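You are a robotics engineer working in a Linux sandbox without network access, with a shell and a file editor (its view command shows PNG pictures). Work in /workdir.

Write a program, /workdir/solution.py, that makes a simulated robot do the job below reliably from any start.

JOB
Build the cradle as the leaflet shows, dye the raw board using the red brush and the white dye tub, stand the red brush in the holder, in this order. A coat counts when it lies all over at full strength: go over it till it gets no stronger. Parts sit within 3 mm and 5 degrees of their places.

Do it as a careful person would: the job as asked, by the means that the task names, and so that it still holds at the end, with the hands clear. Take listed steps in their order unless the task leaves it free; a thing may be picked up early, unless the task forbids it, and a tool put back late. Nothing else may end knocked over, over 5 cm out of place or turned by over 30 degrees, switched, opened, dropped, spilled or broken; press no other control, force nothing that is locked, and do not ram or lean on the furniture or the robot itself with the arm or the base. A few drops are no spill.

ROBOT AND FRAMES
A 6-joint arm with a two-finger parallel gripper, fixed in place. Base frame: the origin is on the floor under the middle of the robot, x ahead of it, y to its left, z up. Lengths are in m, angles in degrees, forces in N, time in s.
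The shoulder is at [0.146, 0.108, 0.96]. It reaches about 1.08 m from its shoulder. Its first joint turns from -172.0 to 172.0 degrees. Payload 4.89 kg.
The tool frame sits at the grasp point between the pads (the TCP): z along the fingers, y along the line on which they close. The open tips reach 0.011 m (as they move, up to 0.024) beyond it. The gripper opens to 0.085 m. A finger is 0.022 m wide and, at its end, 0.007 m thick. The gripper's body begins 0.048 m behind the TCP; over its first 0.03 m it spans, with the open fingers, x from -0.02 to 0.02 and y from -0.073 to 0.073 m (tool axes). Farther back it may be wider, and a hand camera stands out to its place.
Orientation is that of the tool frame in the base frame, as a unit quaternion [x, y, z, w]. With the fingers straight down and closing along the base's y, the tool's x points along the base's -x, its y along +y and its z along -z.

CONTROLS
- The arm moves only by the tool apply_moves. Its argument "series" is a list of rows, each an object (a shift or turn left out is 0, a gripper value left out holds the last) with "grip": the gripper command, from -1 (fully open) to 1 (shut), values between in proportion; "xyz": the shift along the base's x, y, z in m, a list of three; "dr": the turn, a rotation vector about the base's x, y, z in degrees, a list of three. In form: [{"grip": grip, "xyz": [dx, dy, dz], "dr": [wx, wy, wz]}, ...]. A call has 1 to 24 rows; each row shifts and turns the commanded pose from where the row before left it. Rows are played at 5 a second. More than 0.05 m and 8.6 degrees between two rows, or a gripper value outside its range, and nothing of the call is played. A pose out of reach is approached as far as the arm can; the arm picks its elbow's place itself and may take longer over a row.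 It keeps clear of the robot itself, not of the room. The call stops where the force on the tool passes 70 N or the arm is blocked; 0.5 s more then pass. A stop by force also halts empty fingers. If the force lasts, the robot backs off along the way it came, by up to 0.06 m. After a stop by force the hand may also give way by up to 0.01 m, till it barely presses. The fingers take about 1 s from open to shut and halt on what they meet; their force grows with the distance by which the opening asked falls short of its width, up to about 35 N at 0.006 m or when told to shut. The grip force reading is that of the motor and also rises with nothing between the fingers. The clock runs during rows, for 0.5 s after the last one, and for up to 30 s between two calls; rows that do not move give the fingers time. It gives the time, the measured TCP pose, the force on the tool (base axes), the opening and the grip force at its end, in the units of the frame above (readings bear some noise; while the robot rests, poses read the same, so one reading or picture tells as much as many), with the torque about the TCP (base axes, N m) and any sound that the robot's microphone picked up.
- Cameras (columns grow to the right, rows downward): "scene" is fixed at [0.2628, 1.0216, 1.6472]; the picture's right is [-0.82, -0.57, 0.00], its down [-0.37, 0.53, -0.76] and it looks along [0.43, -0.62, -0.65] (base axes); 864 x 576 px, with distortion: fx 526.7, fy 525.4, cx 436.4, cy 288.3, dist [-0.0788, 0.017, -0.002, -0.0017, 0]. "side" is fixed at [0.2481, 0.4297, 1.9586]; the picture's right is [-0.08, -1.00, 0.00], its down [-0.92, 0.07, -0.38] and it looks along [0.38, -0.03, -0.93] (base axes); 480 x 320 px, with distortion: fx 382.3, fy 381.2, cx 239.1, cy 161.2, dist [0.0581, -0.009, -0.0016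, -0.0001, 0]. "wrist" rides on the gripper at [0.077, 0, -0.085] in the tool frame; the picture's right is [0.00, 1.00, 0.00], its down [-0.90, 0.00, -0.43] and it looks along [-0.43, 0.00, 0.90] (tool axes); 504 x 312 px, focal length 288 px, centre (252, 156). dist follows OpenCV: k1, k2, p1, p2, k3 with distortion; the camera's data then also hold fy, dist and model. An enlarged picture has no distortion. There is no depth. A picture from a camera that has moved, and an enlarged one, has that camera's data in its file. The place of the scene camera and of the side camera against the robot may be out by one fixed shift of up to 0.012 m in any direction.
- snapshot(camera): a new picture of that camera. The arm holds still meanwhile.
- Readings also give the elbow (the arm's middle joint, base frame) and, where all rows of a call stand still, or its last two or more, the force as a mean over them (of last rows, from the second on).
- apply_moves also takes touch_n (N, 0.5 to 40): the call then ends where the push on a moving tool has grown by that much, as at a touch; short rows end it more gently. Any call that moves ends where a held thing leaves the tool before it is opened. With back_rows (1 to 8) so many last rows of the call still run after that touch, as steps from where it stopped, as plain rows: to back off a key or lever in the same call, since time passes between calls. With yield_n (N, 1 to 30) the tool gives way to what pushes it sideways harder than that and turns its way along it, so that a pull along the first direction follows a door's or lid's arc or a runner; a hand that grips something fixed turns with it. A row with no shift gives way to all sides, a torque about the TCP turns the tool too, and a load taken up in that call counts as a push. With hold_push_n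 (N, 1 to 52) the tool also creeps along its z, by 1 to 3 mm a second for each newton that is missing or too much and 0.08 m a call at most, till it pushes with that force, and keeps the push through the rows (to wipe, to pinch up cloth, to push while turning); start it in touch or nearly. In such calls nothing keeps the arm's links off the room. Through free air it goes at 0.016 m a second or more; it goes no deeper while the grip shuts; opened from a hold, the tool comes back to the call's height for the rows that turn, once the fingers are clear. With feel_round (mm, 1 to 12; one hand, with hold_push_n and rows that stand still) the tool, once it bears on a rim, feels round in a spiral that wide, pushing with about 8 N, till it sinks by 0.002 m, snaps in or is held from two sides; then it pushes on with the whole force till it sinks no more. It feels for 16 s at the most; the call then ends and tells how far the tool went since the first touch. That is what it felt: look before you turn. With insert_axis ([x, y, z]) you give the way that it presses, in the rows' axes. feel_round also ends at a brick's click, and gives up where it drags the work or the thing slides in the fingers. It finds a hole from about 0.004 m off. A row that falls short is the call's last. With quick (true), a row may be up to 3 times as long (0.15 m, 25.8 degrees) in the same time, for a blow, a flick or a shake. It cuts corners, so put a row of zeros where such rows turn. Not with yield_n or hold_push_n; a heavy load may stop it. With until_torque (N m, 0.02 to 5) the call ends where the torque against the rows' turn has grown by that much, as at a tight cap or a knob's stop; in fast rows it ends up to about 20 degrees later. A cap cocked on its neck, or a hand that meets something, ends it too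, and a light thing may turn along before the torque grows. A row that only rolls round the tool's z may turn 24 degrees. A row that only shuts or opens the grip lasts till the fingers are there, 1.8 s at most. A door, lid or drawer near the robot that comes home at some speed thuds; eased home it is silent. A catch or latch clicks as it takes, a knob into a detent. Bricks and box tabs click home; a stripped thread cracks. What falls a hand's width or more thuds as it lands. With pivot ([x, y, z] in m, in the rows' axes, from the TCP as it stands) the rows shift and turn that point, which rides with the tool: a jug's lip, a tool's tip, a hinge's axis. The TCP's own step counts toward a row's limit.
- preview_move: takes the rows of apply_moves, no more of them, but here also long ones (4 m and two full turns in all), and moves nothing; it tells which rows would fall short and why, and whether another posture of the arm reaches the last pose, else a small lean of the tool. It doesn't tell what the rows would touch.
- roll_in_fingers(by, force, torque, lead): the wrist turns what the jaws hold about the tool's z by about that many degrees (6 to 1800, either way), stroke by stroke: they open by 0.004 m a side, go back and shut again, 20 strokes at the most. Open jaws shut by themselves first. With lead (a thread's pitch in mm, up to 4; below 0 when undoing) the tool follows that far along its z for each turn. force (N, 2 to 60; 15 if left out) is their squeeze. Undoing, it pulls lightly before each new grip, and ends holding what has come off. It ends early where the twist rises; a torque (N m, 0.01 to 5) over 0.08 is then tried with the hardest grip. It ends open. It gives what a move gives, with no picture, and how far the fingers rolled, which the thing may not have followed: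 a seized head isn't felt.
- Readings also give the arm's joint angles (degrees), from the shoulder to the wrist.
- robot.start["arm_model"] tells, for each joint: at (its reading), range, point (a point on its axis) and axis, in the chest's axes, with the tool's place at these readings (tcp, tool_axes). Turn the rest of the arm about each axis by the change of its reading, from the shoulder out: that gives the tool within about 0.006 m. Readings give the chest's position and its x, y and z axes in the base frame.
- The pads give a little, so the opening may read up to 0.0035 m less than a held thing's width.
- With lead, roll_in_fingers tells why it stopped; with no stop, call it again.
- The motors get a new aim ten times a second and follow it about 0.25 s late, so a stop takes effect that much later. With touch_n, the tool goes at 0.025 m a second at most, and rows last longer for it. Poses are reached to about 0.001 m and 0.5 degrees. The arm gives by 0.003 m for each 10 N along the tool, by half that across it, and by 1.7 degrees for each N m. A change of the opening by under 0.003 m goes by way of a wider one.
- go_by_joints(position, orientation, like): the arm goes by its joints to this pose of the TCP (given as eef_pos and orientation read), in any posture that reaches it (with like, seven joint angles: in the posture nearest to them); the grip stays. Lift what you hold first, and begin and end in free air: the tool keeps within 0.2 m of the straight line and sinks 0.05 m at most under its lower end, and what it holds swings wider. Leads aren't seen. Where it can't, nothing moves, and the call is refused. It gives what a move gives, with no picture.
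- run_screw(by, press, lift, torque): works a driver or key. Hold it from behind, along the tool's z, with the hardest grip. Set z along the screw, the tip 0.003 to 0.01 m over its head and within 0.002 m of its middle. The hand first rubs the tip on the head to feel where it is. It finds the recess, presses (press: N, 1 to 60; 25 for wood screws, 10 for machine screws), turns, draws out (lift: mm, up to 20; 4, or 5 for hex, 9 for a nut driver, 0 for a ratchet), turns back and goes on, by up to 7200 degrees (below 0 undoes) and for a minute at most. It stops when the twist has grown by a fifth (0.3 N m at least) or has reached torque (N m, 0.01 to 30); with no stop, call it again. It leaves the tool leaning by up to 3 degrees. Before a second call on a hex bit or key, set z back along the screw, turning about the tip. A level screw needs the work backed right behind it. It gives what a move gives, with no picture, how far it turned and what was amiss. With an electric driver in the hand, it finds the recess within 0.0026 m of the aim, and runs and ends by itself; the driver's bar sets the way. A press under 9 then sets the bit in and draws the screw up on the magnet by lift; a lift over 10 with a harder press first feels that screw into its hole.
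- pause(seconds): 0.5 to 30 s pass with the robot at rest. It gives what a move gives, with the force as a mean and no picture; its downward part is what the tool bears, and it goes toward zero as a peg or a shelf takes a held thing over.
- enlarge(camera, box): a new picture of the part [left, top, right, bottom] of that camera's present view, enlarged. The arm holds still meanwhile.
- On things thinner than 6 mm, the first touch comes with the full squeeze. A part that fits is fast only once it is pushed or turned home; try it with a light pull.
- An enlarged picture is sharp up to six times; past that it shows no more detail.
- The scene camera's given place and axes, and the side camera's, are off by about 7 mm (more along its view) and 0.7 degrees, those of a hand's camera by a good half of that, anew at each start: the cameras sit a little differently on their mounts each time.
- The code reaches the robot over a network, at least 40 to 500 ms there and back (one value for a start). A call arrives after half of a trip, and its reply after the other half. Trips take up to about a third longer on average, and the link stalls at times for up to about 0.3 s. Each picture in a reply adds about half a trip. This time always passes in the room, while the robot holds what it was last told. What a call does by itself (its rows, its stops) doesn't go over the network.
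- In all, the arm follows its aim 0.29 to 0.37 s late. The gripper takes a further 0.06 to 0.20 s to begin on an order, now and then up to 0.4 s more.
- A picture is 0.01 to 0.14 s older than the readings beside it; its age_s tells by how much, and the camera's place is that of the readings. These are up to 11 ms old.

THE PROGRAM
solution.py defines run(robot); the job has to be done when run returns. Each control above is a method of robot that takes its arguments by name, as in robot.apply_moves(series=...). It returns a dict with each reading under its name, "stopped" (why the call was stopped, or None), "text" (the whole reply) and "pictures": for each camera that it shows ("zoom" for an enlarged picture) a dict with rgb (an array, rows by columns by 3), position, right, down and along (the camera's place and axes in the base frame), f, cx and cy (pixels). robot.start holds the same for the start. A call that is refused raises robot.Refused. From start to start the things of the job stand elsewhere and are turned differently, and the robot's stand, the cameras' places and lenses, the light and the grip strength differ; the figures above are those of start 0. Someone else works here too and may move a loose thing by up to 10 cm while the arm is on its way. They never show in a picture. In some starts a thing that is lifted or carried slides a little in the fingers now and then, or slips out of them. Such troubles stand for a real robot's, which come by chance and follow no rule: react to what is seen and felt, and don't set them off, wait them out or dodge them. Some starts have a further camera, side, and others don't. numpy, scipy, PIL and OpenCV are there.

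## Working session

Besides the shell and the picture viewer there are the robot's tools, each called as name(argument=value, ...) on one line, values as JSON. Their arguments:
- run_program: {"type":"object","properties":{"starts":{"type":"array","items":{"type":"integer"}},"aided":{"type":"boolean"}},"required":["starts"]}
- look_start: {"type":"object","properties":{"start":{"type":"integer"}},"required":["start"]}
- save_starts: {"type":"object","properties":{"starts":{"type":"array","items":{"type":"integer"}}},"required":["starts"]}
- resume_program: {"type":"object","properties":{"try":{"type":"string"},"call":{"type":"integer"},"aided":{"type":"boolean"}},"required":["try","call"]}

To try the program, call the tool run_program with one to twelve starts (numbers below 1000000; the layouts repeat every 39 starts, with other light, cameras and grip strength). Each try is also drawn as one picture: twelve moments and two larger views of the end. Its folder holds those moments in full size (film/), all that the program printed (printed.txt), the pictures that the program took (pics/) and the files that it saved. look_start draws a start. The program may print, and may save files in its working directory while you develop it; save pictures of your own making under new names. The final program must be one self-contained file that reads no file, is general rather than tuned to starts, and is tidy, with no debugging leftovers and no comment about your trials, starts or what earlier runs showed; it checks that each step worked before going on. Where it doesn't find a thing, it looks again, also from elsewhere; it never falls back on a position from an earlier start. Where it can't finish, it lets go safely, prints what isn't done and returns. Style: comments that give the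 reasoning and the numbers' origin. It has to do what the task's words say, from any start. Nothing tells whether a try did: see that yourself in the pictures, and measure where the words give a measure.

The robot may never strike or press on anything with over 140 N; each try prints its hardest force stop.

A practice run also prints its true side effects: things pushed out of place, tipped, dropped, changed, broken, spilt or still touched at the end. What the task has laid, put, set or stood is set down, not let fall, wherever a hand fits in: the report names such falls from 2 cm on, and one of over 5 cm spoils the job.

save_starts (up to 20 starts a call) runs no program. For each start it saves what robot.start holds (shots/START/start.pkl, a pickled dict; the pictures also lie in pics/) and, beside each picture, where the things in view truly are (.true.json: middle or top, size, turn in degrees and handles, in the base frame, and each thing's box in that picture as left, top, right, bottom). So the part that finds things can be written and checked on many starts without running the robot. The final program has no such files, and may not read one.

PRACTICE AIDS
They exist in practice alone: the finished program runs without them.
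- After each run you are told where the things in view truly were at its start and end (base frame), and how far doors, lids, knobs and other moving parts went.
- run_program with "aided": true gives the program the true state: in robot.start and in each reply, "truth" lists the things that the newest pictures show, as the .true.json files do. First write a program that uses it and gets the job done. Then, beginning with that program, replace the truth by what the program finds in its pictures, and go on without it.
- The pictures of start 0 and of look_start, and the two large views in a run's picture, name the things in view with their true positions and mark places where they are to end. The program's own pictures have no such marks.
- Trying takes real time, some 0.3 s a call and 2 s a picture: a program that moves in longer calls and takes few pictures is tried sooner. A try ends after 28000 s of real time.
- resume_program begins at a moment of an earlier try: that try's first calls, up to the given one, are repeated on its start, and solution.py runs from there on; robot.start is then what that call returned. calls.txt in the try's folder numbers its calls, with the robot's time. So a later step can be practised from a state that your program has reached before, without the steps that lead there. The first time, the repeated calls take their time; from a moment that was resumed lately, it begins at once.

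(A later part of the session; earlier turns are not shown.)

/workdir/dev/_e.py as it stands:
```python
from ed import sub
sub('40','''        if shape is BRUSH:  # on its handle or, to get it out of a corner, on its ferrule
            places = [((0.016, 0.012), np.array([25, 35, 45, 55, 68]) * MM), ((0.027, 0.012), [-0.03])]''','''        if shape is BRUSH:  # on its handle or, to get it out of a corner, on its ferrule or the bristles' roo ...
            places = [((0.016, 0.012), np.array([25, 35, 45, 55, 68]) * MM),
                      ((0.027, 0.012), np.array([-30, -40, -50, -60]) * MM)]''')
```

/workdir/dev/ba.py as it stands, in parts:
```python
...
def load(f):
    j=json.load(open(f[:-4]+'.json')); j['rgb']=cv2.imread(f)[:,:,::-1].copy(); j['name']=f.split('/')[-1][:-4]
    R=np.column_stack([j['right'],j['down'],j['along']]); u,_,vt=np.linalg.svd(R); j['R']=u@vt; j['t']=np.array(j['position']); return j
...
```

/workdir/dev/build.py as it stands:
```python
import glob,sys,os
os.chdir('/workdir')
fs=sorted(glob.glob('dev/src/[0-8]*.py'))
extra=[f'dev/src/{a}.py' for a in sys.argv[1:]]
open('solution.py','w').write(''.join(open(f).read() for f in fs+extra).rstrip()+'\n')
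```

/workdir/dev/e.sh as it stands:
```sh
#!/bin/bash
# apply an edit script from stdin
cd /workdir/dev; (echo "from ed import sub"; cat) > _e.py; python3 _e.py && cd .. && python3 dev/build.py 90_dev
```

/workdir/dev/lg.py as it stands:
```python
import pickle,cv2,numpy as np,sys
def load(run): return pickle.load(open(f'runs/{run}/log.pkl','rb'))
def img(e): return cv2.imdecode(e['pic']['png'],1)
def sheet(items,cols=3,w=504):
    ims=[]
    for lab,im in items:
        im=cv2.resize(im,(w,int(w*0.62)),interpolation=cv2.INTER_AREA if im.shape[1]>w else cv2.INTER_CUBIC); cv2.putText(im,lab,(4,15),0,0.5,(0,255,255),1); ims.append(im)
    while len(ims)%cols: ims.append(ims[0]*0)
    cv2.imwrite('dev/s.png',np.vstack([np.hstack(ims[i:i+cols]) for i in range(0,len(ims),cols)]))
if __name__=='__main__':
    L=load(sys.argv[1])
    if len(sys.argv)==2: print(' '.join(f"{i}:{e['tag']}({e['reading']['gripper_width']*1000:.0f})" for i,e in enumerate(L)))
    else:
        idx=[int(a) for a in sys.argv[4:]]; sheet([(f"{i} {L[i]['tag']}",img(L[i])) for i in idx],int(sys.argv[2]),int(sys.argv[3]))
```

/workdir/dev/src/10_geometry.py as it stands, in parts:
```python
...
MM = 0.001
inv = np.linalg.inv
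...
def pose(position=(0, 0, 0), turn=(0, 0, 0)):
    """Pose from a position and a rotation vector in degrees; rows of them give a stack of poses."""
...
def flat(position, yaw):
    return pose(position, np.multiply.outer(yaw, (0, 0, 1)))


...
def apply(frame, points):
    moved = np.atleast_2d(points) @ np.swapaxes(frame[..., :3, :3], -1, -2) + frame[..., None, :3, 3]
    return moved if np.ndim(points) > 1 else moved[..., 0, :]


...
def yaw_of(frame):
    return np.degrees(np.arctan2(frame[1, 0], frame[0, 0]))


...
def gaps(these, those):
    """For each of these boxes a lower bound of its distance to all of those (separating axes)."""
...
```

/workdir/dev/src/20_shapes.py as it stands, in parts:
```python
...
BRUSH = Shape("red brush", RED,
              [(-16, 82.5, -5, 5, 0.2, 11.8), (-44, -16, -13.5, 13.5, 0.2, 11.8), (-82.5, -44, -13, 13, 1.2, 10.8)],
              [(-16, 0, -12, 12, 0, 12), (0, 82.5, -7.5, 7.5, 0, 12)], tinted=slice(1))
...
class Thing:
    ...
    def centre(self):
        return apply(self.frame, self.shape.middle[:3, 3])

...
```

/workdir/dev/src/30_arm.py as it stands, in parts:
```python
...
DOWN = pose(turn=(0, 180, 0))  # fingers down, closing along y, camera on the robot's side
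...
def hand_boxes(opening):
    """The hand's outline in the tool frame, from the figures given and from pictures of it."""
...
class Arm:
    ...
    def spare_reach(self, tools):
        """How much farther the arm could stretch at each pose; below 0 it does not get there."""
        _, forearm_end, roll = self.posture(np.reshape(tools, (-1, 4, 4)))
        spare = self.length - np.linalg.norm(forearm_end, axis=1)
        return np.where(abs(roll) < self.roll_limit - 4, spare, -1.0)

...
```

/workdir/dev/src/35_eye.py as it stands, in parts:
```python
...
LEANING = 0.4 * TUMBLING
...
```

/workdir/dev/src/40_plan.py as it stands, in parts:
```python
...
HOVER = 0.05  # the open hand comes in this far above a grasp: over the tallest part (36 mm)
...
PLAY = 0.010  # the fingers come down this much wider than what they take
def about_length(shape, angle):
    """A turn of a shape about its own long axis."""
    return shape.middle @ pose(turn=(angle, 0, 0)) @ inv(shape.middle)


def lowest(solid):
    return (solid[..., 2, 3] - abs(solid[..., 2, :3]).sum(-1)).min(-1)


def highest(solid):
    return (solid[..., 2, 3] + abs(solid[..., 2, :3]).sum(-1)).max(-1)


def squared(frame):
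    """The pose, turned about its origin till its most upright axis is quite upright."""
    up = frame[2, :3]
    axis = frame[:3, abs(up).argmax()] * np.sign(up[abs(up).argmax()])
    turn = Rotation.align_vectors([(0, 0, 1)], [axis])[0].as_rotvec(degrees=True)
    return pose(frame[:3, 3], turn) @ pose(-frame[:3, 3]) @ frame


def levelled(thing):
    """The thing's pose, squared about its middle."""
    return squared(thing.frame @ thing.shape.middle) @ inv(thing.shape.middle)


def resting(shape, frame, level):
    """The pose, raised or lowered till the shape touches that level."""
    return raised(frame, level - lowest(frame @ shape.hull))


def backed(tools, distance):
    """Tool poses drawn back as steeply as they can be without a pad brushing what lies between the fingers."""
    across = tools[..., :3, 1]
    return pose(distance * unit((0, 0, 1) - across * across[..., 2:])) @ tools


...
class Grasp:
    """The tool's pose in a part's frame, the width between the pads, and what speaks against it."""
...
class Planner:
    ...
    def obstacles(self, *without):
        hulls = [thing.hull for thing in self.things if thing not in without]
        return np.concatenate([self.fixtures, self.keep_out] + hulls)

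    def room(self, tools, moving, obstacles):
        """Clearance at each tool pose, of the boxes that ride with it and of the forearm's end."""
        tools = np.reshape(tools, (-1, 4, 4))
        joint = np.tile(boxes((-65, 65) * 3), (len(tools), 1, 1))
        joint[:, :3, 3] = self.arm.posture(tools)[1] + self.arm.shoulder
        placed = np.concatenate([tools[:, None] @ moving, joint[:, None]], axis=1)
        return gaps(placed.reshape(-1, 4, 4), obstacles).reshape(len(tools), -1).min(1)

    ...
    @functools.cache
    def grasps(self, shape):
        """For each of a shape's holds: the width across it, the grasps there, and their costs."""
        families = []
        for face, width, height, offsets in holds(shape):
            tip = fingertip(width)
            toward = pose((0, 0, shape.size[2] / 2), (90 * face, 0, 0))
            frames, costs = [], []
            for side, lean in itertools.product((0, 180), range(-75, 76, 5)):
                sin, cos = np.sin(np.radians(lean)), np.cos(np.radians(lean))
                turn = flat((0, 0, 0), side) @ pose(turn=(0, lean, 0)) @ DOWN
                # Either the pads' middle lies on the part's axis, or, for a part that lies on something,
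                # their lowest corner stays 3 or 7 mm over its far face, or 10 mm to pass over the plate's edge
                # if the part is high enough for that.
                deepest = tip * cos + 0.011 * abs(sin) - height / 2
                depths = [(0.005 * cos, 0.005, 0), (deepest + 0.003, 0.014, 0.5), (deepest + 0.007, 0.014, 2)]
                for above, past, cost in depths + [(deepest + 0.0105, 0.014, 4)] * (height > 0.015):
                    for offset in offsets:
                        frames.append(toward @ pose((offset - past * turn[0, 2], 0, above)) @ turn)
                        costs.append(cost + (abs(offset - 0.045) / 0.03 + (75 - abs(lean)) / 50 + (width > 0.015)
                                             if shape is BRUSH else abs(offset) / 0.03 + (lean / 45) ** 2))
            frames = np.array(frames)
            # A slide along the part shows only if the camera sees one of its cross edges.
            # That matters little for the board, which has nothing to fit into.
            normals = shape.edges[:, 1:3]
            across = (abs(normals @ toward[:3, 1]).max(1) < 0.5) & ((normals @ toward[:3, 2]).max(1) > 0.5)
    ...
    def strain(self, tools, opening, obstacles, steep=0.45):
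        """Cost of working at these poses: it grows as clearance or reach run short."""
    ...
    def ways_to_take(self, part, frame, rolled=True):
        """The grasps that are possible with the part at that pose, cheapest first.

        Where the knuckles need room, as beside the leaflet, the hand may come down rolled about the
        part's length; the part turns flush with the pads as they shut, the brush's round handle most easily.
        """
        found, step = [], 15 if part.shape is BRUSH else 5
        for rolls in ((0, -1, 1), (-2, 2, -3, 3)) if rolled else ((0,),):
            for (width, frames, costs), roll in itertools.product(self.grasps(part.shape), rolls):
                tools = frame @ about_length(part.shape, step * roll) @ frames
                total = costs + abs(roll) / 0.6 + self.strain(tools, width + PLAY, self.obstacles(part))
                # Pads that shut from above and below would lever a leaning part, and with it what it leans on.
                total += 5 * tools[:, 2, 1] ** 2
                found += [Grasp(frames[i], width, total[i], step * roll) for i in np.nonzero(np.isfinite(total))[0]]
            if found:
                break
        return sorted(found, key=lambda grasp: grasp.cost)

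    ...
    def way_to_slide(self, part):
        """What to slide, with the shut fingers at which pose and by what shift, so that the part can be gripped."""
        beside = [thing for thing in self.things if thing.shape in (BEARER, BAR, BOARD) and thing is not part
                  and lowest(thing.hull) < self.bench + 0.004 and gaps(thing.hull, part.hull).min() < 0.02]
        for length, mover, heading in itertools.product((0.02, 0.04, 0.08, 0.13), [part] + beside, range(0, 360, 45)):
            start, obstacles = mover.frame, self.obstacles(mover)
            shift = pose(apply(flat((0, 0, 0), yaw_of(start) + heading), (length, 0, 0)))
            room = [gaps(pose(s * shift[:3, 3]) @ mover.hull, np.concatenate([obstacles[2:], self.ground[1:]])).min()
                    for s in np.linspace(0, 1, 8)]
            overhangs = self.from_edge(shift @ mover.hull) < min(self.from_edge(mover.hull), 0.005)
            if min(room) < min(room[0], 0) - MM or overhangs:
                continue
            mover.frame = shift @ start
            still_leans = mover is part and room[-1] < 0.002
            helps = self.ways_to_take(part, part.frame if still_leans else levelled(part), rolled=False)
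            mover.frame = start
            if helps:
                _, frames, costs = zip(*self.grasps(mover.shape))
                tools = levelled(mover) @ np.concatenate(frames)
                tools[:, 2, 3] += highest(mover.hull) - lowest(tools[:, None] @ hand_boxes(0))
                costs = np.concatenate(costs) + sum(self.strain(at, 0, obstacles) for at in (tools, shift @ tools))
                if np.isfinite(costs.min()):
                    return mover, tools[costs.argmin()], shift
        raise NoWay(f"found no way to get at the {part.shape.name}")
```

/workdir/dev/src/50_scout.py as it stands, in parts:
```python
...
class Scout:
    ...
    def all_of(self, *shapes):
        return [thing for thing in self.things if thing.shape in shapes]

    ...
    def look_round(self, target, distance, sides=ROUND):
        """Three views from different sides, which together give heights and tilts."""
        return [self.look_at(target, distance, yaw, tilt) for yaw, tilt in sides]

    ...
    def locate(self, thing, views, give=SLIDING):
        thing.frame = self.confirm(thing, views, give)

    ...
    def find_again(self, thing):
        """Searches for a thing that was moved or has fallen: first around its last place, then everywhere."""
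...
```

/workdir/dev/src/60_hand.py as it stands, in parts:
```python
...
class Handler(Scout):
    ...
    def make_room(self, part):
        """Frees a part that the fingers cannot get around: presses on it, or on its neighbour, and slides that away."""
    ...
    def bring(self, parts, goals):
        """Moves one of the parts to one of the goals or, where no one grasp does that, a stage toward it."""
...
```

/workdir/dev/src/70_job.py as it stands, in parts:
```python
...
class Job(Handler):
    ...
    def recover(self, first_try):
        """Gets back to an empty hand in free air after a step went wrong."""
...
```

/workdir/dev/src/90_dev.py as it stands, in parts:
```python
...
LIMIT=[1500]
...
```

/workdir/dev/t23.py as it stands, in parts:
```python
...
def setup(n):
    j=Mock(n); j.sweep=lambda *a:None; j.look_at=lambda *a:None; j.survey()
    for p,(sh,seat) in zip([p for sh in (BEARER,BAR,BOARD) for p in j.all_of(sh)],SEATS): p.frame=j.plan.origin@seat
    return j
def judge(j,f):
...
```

```bash
cd /workdir; cp -r dev/src dev/src_bak_030; dev/e.sh <<'EOF'
sub('40','''        """For each of a shape's holds: the width across it, the grasps there, and their costs."""
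''','''        """For each of a shape's holds: the width across it, the grasps there, and their costs.

        Either the pads' middle lies on the part's axis or, for a part that lies on something, their lowest corner
        stays 3 or 7 mm over its far face, or 10 mm to pass over the plate's edge. The pads need 5 mm of its side;
        those of a rolled hand have to get past its middle, or they squeeze it out.
        """
''')
sub('40','def grasps(self, shape):','def grasps(self, shape, rolled=False):')
sub('40','''                # Either the pads' middle lies on the part's axis, or, for a part that lies on something,
                # their lowest corner stays 3 or 7 mm over its far face, or 10 mm to pass over the plate's edge
                # if the part is high enough for that.
                deepest = tip * cos + 0.011 * abs(sin) - height / 2
                depths = [(0.005 * cos, 0.005, 0), (deepest + 0.003, 0.014, 0.5), (deepest + 0.007, 0.014, 2)]
                for above, past, cost in depths + [(deepest + 0.0105, 0.014, 4)] * (height > 0.015):
''','''                deepest = tip * cos + 0.011 * abs(sin) - height / 2
                for above, past, cost in [(0.005 * cos, 0.005, 0)] + [(deepest + s, 0.014, c) for s, c in shortfalls]:
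''')
sub('40','''            frames, costs = [], []
''','''            shortfalls = [(short, cost) for short, cost in ((0.003, 0.5), (0.007, 2), (0.0105, 4))
                          if short < (height / 2 if rolled else height - 0.0049)]
            frames, costs = [], []
''')
sub('40','''            for (width, frames, costs), roll in itertools.product(self.grasps(part.shape), rolls):
                tools = frame @ about_length(part.shape, step * roll) @ frames
                total = costs + abs(roll) / 0.6 + self.strain(tools, width + PLAY, self.obstacles(part))
                # Pads that shut from above and below would lever a leaning part, and with it what it leans on.
                total += 5 * tools[:, 2, 1] ** 2
                found += [Grasp(frames[i], width, total[i], step * roll) for i in np.nonzero(np.isfinite(total))[0]]
''','''            for roll, width, frames, costs in ((k, *way) for k in rolls for way in self.grasps(part.shape, k != 0)):
                tools = frame @ about_length(part.shape, step * roll) @ frames
                total = costs + abs(roll) / 0.6 + self.strain(tools, width + PLAY, self.obstacles(part))
                # Pads that shut from above and below would lever a leaning part, and with it what it leans on.
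                total += 5 * tools[:, 2, 1] ** 2
                found += [Grasp(frames[i], width, total[i], step * roll) for i in np.nonzero(np.isfinite(total))[0]]
''')
sub('40','''            if helps:
                _, frames, costs = zip(*self.grasps(mover.shape))
                tools = levelled(mover) @ np.concatenate(frames)
                tools[:, 2, 3] += highest(mover.hull) - lowest(tools[:, None] @ hand_boxes(0))
                costs = np.concatenate(costs) + sum(self.strain(at, 0, obstacles) for at in (tools, shift @ tools))
''','''            for roll in (0, 15, -15) if helps else ():
                _, frames, costs = zip(*self.grasps(mover.shape))
                ridge = pose((0, 0, highest(mover.hull) - mover.centre[2])) @ levelled(mover) @ mover.shape.middle
                tools = ridge @ pose(turn=(roll, 0, 0)) @ inv(ridge) @ levelled(mover) @ np.concatenate(frames)
                tools[:, 2, 3] += highest(mover.hull) - lowest(tools[:, None] @ hand_boxes(0))
                costs = np.concatenate(costs) + sum(self.strain(at, 0, obstacles) for at in (tools, shift @ tools))
''')
EOF
python3 dev/build.py; awk 'length>120' dev/src/[0-8]*
cat > dev/t24.py <<'EOF'
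import sys; sys.path[:0]=['.','dev']; A=sys.argv[1:]; sys.argv[1:]=['0','0']
from t23 import *
cases=[c for a in A for c in pickle.load(open(f'dev/bad23_{a}.pkl','rb'))]+[(22,np.load('dev/f61.npy'))]
for n,f in cases:
    j=setup(n); t0=time.time(); r,g=judge(j,f); O=j.plan.origin; s=''
    if r=='slide':
        m,T,sh=j.plan.way_to_slide(j.all_of(BRUSH)[0]); s=f"{(apply(inv(f)@T,(0,0,0.024))*1000).round()} z {(inv(f)@T)[:3,2].round(2)} shift {(f[:3,:3].T@sh[:3,3]*1000).round()}"
    print(n,r,(apply(inv(O),f[:3,3])*1000).round(),round(yaw_of(inv(O)@f)),f'c{g.cost:.1f} roll {g.roll} {time.time()-t0:.0f}s',s,flush=True)
EOF
python3 dev/t24.py 1 2; grep -h "^slide" runs/*/printed.txt
```

```text
17 NONE [-216.  -92.    0.] -176 cinf roll 0 3s 
11 SHALLOW [-313.  -85.    0.] 176 c6.7 roll 0 1s 
7 staged [-215.   35.    0.] -177 c9.0 roll 0 3s 
8 slide [-315.  -90.    0.] 177 cinf roll 0 5s [39. -0. 16.] z [-0.34 -0.   -0.94] shift [ 14. -14.   0.]
21 slide [-239.   33.    0.] 7 cinf roll 0 5s [63.  0. 15.] z [-0.26  0.   -0.97] shift [20.  0.  0.]
16 slide [-371.   10.    0.] 93 cinf roll 0 4s [59.  0. 21.] z [-0.87  0.   -0.5 ] shift [ -0. -20.   0.]
19 staged [-184.   56.    0.] 26 c5.7 roll 0 2s 
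16 staged [-228.   67.    0.] -175 c4.8 roll 0 2s 
8 slide [-262.   33.    0.] -6 cinf roll 0 5s [-34.   0.  45.] z [ 0.87  0.   -0.5 ] shift [14. 14.  0.]
0 staged [-216.   78.    0.] -138 c5.5 roll 0 2s 
10 staged [ 24. 102.   0.] -12 c7.2 roll 0 2s 
10 slide [-275.   34.    0.] -164 cinf roll 0 4s [64.  0. 16.] z [-0.42  0.   -0.91] shift [20. -0.  0.]
22 NONE [-410.  -65.    1.] -159 cinf roll 0 1s 
slide bearer self [-2.  0. 49.] [ 0.01  0.34 -0.94] [-14.  14.   0.]
slide bearer self [ 1.  0. 49.] [ 0.01 -0.26 -0.97] [-20.  -1.   0.]
slide bearer self [ 2.  0. 49.] [ 0.02 -0.34 -0.94] [-20.  -1.   0.]
slide bearer other [-1.  0. 48.] [ 0.01  0.17 -0.98] [-13.  15.   0.]
slide bearer self [ 2.  0. 49.] [ 0.02  0.34 -0.94] [-13.  15.   0.]
slide bearer self [-76.  48.  12.] [-0.05  0.82 -0.57] [  2. -40.   0.]
slide board other [ 0.  0. 40.] [-0.  0. -1.] [-2. 20.  0.]
slide board other [-0.  0. 40.] [-0.  0. -1.] [-1. 20.  0.]
slide board other [ 0.  0. 40.] [-0.  0. -1.] [-1. 20.  0.]
slide board other [ 0.  0. 40.] [-0.  0. -1.] [-1. 20.  0.]
slide board other [ 0.  0. 40.] [-0.  0. -1.] [-1. 20.  0.]
slide nail bar self [-60. -39.   9.] [-0. -0. -1.] [ 13. -15.   0.]
slide nail bar self [-60. -39.   9.] [-0. -0. -1.] [20. -2.  0.]
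```

```bash
cd /workdir; cat > dev/t25.py <<'EOF'
import sys; sys.path[:0]=['.','dev']; sys.argv[1:]=['0','0']
from t23 import *
j=setup(22); f=np.load('dev/f61.npy'); b=j.all_of(BRUSH)[0]; print(f[2,:].round(3)); f=resting(BRUSH,squared(f),0.8); b.frame=f; obst=j.plan.obstacles(b)[1:]
print(judge(j,f)[0])
for off in range(20,80,5):
    out=[]
    for lean in (-30,-20,-10,0,10,20):
      best=-99
      for side in (0,180):
        sin,cos=np.sin(np.radians(lean)),np.cos(np.radians(lean)); turn=flat((0,0,0),0)@pose(turn=(0,lean,0))@flat((0,0,0),side)@DOWN
        T=f@pose((off*MM-0.014*turn[0,2],0,0.024*cos+0.011*abs(sin)+0.003))@turn
        if min(j.arm.spare_reach(T)[0],j.arm.spare_reach(backed(T,HOVER))[0])>0.003: best=max(best,j.plan.room([T,backed(T,HOVER)],hand_boxes(0.026),obst).min()*1000)
      out.append(round(float(best),1))
    print(off,out)
EOF
python3 dev/t25.py
```

```text
[0.01  0.111 0.994 0.801]
NONE
20 [-15.4, -13.1, -11.9, -10.5, -99.0, -99.0]
25 [-13.4, -13.7, -12.5, -10.5, -99.0, -99.0]
30 [-15.6, -15.3, -12.5, -10.5, -99.0, -99.0]
35 [-17.8, -15.8, -12.4, -8.7, -99.0, -99.0]
40 [-19.6, -14.2, -10.4, -99.0, -99.0, -99.0]
45 [-16.5, -11.0, -6.1, -99.0, -99.0, -99.0]
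50 [-13.4, -8.6, -2.4, -99.0, -99.0, -99.0]
55 [-11.7, -4.4, -1.4, -99.0, -99.0, -99.0]
60 [-7.4, -2.9, -3.2, -99.0, -99.0, -99.0]
65 [-4.3, -4.7, -5.0, -99.0, -99.0, -99.0]
70 [-6.1, -6.5, -6.7, -99.0, -99.0, -99.0]
75 [-7.9, -8.2, -8.5, -99.0, -99.0, -99.0]
```

```bash
cd /workdir; cat > dev/src/98_slide.py <<'EOF'


# test: can the lying brush be slid?
LIMIT[0]=1500
Job.open_seat=lambda s:None
Job.occupant=lambda s,shape,seat:Thing(shape,s.plan.origin@seat)
Job.inspect=lambda s:True
_TESTS=[(0,0,0,0.016),(15,0,90,0.016),(-15,15,90,0.016),(0,55,270,0.016),(15,30,180,0.016),(0,15,270,0.027)]
def _sl_dye(self):
    brush=self.all_of(BRUSH)[0]
    self.locate(brush,self.look_round(brush.centre,0.25),LEANING)
    spots=list(itertools.islice((s for s in self.plan.spots(brush,[np.eye(4)],brush.place) if gaps(s@BRUSH.hull,self.plan.obstacles(brush)[1:]).min()>0.06),12))
    self.bring([brush],spots)
    while _TESTS:
        roll,lean,heading,width=_TESTS.pop(0)
        try:
            self.find_again(brush); mover=brush
            shift=pose(apply(flat((0,0,0),yaw_of(brush.frame)+heading),(0.02,0,0))); obstacles=self.plan.obstacles(brush)
            _,frames,costs=zip(*[g for g in self.plan.grasps(BRUSH) if g[0]==width])
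            ridge=pose((0,0,highest(mover.hull)-mover.centre[2]))@levelled(mover)@mover.shape.middle
            tools=ridge@pose(turn=(roll,0,0))@inv(ridge)@levelled(mover)@np.concatenate(frames)
            tools[:,2,3]+=highest(mover.hull)-lowest(tools[:,None]@hand_boxes(0))
            costs=np.concatenate(costs)+sum(self.plan.strain(at,0,obstacles) for at in(tools,shift@tools))+abs(np.degrees(np.arcsin(abs(np.concatenate(frames)[:,0,2])))-lean)
            print('TEST',roll,lean,heading,width,costs.min())
            if not np.isfinite(costs.min()): continue
            self.plan.way_to_slide=lambda p:(mover,tools[costs.argmin()],shift); print('   want',(shift[:3,3]*1000).round())
            self.make_room(brush)
        except Trouble as e:
            print('   ',e); self.recover(False)
    self.coated=True
Job.dye=_sl_dye
EOF
python3 dev/build.py 90_dev 98_slide; python3 -c "import solution"
```

```text
(no output)
```

run_program(starts=[3,8], aided=true)

```text
start 3: the program ran to its end; ended at 48 s after 22 calls; force stops 0; side effects: none; picture: runs/031_start3/film.png
truly, at the start (base frame, m): notched bearer middle [0.593, 0.53, 0.812], turned -96.0 degrees; short nail bar middle [0.619, -0.135, 0.818], turned -6.0 degrees; notched bearer middle [0.664, 0.59, 0.812], turned 87.0 degrees; short nail bar middle [0.706, -0.164, 0.818], turned 172.0 degrees; raw board middle [0.631, 0.241, 0.808], turned -92.0 degrees; red brush middle [0.778, -0.065, 0.886], turned -90.0 degrees; white dye tub middle [0.699, 0.027, 0.828], turned 144.0 degrees; holder top [0.778, -0.065, 0.804], turned -90.0 degrees
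truly, at the end (base frame, m): notched bearer middle [0.593, 0.53, 0.812], turned -96.0 degrees; short nail bar middle [0.619, -0.135, 0.818], turned -6.0 degrees; notched bearer middle [0.664, 0.59, 0.812], turned 87.0 degrees; short nail bar middle [0.706, -0.164, 0.818], turned 172.0 degrees; raw board middle [0.631, 0.241, 0.808], turned -92.0 degrees; red brush middle [0.778, -0.065, 0.886], turned -90.0 degrees; white dye tub middle [0.699, 0.027, 0.828], turned 144.0 degrees; holder top [0.778, -0.065, 0.804], turned -90.0 degrees; dyed maple slat middle [0.91, -0.145, 0.828], turned -90.0 degrees; small pigeonhole drawer middle [1.09, 0.248, 0.857], turned -1.0 degrees; stained dye brush middle [1.134, 0.081, 0.809], turned -2.0 degrees
   b=before(self,*a,**k) if before else None; r=f(self,*a,**k)
                                                 ~^^^^^^^^^^^^^
  File "solution.py", line 1644, in step
    self.dye()
    ~~~~~~~~^^
  File "solution.py", line 1778, in _sl_dye
    self.bring([brush],spots)
    ~~~~~~~~~~^^^^^^^^^^^^^^^
  File "solution.py", line 1429, in bring
    grasp, part, goal = min(((self.plan.best_for(part, ways[part], [goal]), part, goal)
                        ~~~^^^^^^^^^^^^^^^^^^^^^^^^^^^^^^^^^^^^^^^^^^^^^^^^^^^^^^^^^^^^
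                             for part in parts for goal in goals), key=lambda option: option[0].cost)
                             ^^^^^^^^^^^^^^^^^^^^^^^^^^^^^^^^^^^^^^^^^^^^^^^^^^^^^^^^^^^^^^^^^^^^^^^^
ValueError: min() iterable argument is empty

cpu 9 clock 48.1 pictures 11

start 8: the program ran to its end; ended at 414 s after 193 calls; force stops 0; side effects: none; picture: runs/031_start8/film.png
truly, at the start (base frame, m): notched bearer middle [0.647, 0.383, 0.812], turned -92.0 degrees; short nail bar middle [0.694, -0.258, 0.818], turned 6.0 degrees; notched bearer middle [0.709, 0.481, 0.812], turned -95.0 degrees; short nail bar middle [0.682, -0.099, 0.818], turned 17.0 degrees; raw board middle [0.67, 0.124, 0.808], turned 93.0 degrees; red brush middle [0.828, -0.165, 0.886], turned -90.0 degrees; white dye tub middle [0.835, -0.065, 0.828], turned 82.0 degrees; holder top [0.828, -0.165, 0.804], turned -90.0 degrees
truly, at the end (base frame, m): notched bearer middle [0.647, 0.383, 0.812], turned -92.0 degrees; short nail bar middle [0.694, -0.258, 0.818], turned 6.0 degrees; notched bearer middle [0.709, 0.481, 0.812], turned -95.0 degrees; short nail bar middle [0.682, -0.099, 0.818], turned 17.0 degrees; raw board middle [0.67, 0.124, 0.808], turned 93.0 degrees; red brush middle [0.827, -0.166, 0.886], turned -90.0 degrees; white dye tub middle [0.835, -0.065, 0.828], turned 82.0 degrees; holder top [0.828, -0.165, 0.804], turned -90.0 degrees
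_again red brush [ 0.817 -0.339  0.813] # 33
   found q0.54 [ 0.828 -0.342  0.814] red brush err [0.3 0.1 0.9] tilt 94/94
TEST 0 15 270 0.027 inf
take red brush t=305.3 cost 1.7 roll 0 w 0.012 at [ 52. -21.   6.] z [-0.13 -0.55 -0.82]
   sight #36/1 q0.80 red brush err [ 0.7 -0.4  0.9] tilt 94/94
   sight #37/1 q0.62 red brush err [ 0.2 -0.   0.9] tilt 94/94
   hold #38 q0.93 moved [ 0.7  2.9 -0. ] [-0.   0.2 -1.2] red brush err [ 0.4 -0.1 -2.6] tilt 93/94
   hold #39 q0.91 moved [-1.8 -0.8  0.9] [ 0.  -0.1  0.9] red brush err [ 1.3  1.5 -1.2] tilt 1/1
   pressed left -1.2 off [-0.8 -0.1] F [ 0.43 -0.78  4.09]
   seat True left -1.2 F [ 0.43 -0.78  4.09]
   sight #42/3 q0.70 red brush err [ 0.7  1.2 -1.2]
Done: cradle built, board dyed, brush in its holder.
cpu 29 clock 413.9 pictures 43
```

```bash
cd /workdir; grep -hE "TEST|want|found|^    " runs/031_start*/printed.txt | cut -c1-110
```

```text
    try: _run(robot)
         ~~~~^^^^^^^
    undone = job.work()
    if self.step():
       ~~~~~~~~~^^
    b=before(self,*a,**k) if before else None; r=f(self,*a,**k)
                                                 ~^^^^^^^^^^^^^
    self.dye()
    ~~~~~~~~^^
    self.bring([brush],spots)
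    ~~~~~~~~~~^^^^^^^^^^^^^^^
    grasp, part, goal = min(((self.plan.best_for(part, ways[part], [goal]), part, goal)
                        ~~~^^^^^^^^^^^^^^^^^^^^^^^^^^^^^^^^^^^^^^^^^^^^^^^^^^^^^^^^^^^^
                             for part in parts for goal in goals), key=lambda option: option[0].cost)
                             ^^^^^^^^^^^^^^^^^^^^^^^^^^^^^^^^^^^^^^^^^^^^^^^^^^^^^^^^^^^^^^^^^^^^^^^^
                                                                                                              
   found q0.70 [ 0.835 -0.358  0.812] red brush err [-0.4  0.9 -0.2] tilt 90/90
TEST 0 0 0 0.016 2.500000000000007
   want [ 0. 20.  0.]
    the fingers had no room around the red brush
   found q0.68 [ 0.835 -0.339  0.812] red brush err [-0.   1.2 -0.2] tilt 90/90
TEST 15 0 90 0.016 4.851441593744264
   want [-20.   0.   0.]
    the fingers had no room around the red brush
   found q0.50 [ 0.816 -0.339  0.813] red brush err [ 0.1 -0.2  0. ] tilt 94/94
TEST -15 15 90 0.016 inf
   found q0.41 [ 0.817 -0.339  0.813] red brush err [ 0.5 -0.4 -0.2] tilt 94/94
TEST 0 55 270 0.016 inf
   found q0.27 [ 0.817 -0.339  0.813] red brush err [ 0.5 -0.2 -0.2] tilt 94/94
TEST 15 30 180 0.016 inf
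   found q0.54 [ 0.828 -0.342  0.814] red brush err [0.3 0.1 0.9] tilt 94/94
TEST 0 15 270 0.027 inf
                                                                                                              
```

```bash
cd /workdir; grep find_again runs/031_start8/printed.txt; cat dev/t19.py; python3 dev/build.py 90_dev; python3 - <<'EOF'
import sys; sys.path[:0]=['dev']
import lg,cv2,numpy as np
L=lg.load('031_start8')
lg.sheet([(str(i),lg.img(L[i])[60:230,120:390]) for i in (21,22,23,24,25,26)],3,450)
EOF
```

```text
find_again red brush [ 0.835 -0.359  0.798] # 18
find_again red brush [ 0.835 -0.338  0.812] # 21
find_again red brush [ 0.815 -0.339  0.812] # 24
find_again red brush [ 0.816 -0.339  0.813] # 27
find_again red brush [ 0.817 -0.339  0.813] # 30
find_again red brush [ 0.817 -0.339  0.813] # 33
import sys; sys.path[:0]=['.','dev']
from t3 import *
from solution import _truth_of
run=sys.argv[1]; L=lg.load(run); i=int(sys.argv[2]); n=int(sys.argv[3])
j=state(run,L[i]); V=[view(j,L[k],k) for k in range(i,i+n)]; T=[x for k in range(i,i+n) for x in L[k]['truth']]
t=[t for t in j.things if t.unsure][0]; print([(x.shape.name,x.unsure) for x in j.things])
_o=Scout.orient
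def o(s,shape,f,views,covers):
    print('  cand',_truth_of(Thing(shape,f),T,0),'borne',round(float(s.eye.borne_out(shape,f,views,covers).mean()),2),'match',round(float(s.eye.match(shape,views,f)),2),'poss',s.possible(shape,f,covers)); return _o(s,shape,f,views,covers)
Scout.orient=o
c=np.append(t.centre[:2],0.83)
print(j.hunt(t,V,pose(c)@boxes((-200,200,-200,200,-30,130))[0]))
```

View /workdir/dev/s.png

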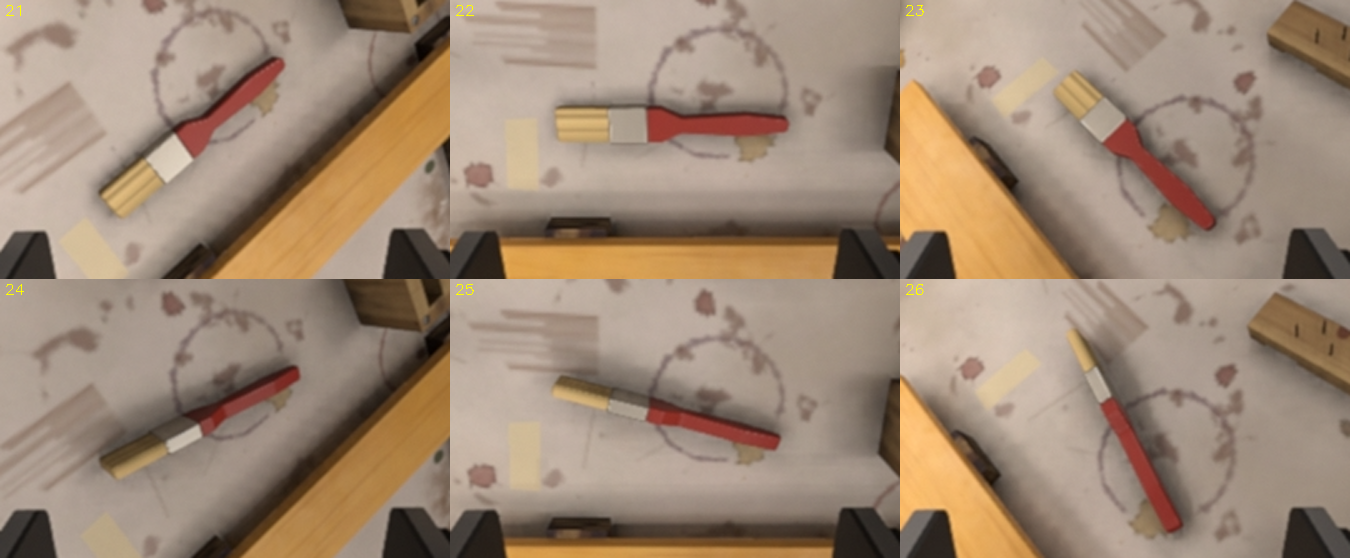

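```bash
cd /workdir; python3 dev/build.py 90_dev; python3 -c "import solution"
```

```text
(no output)
```

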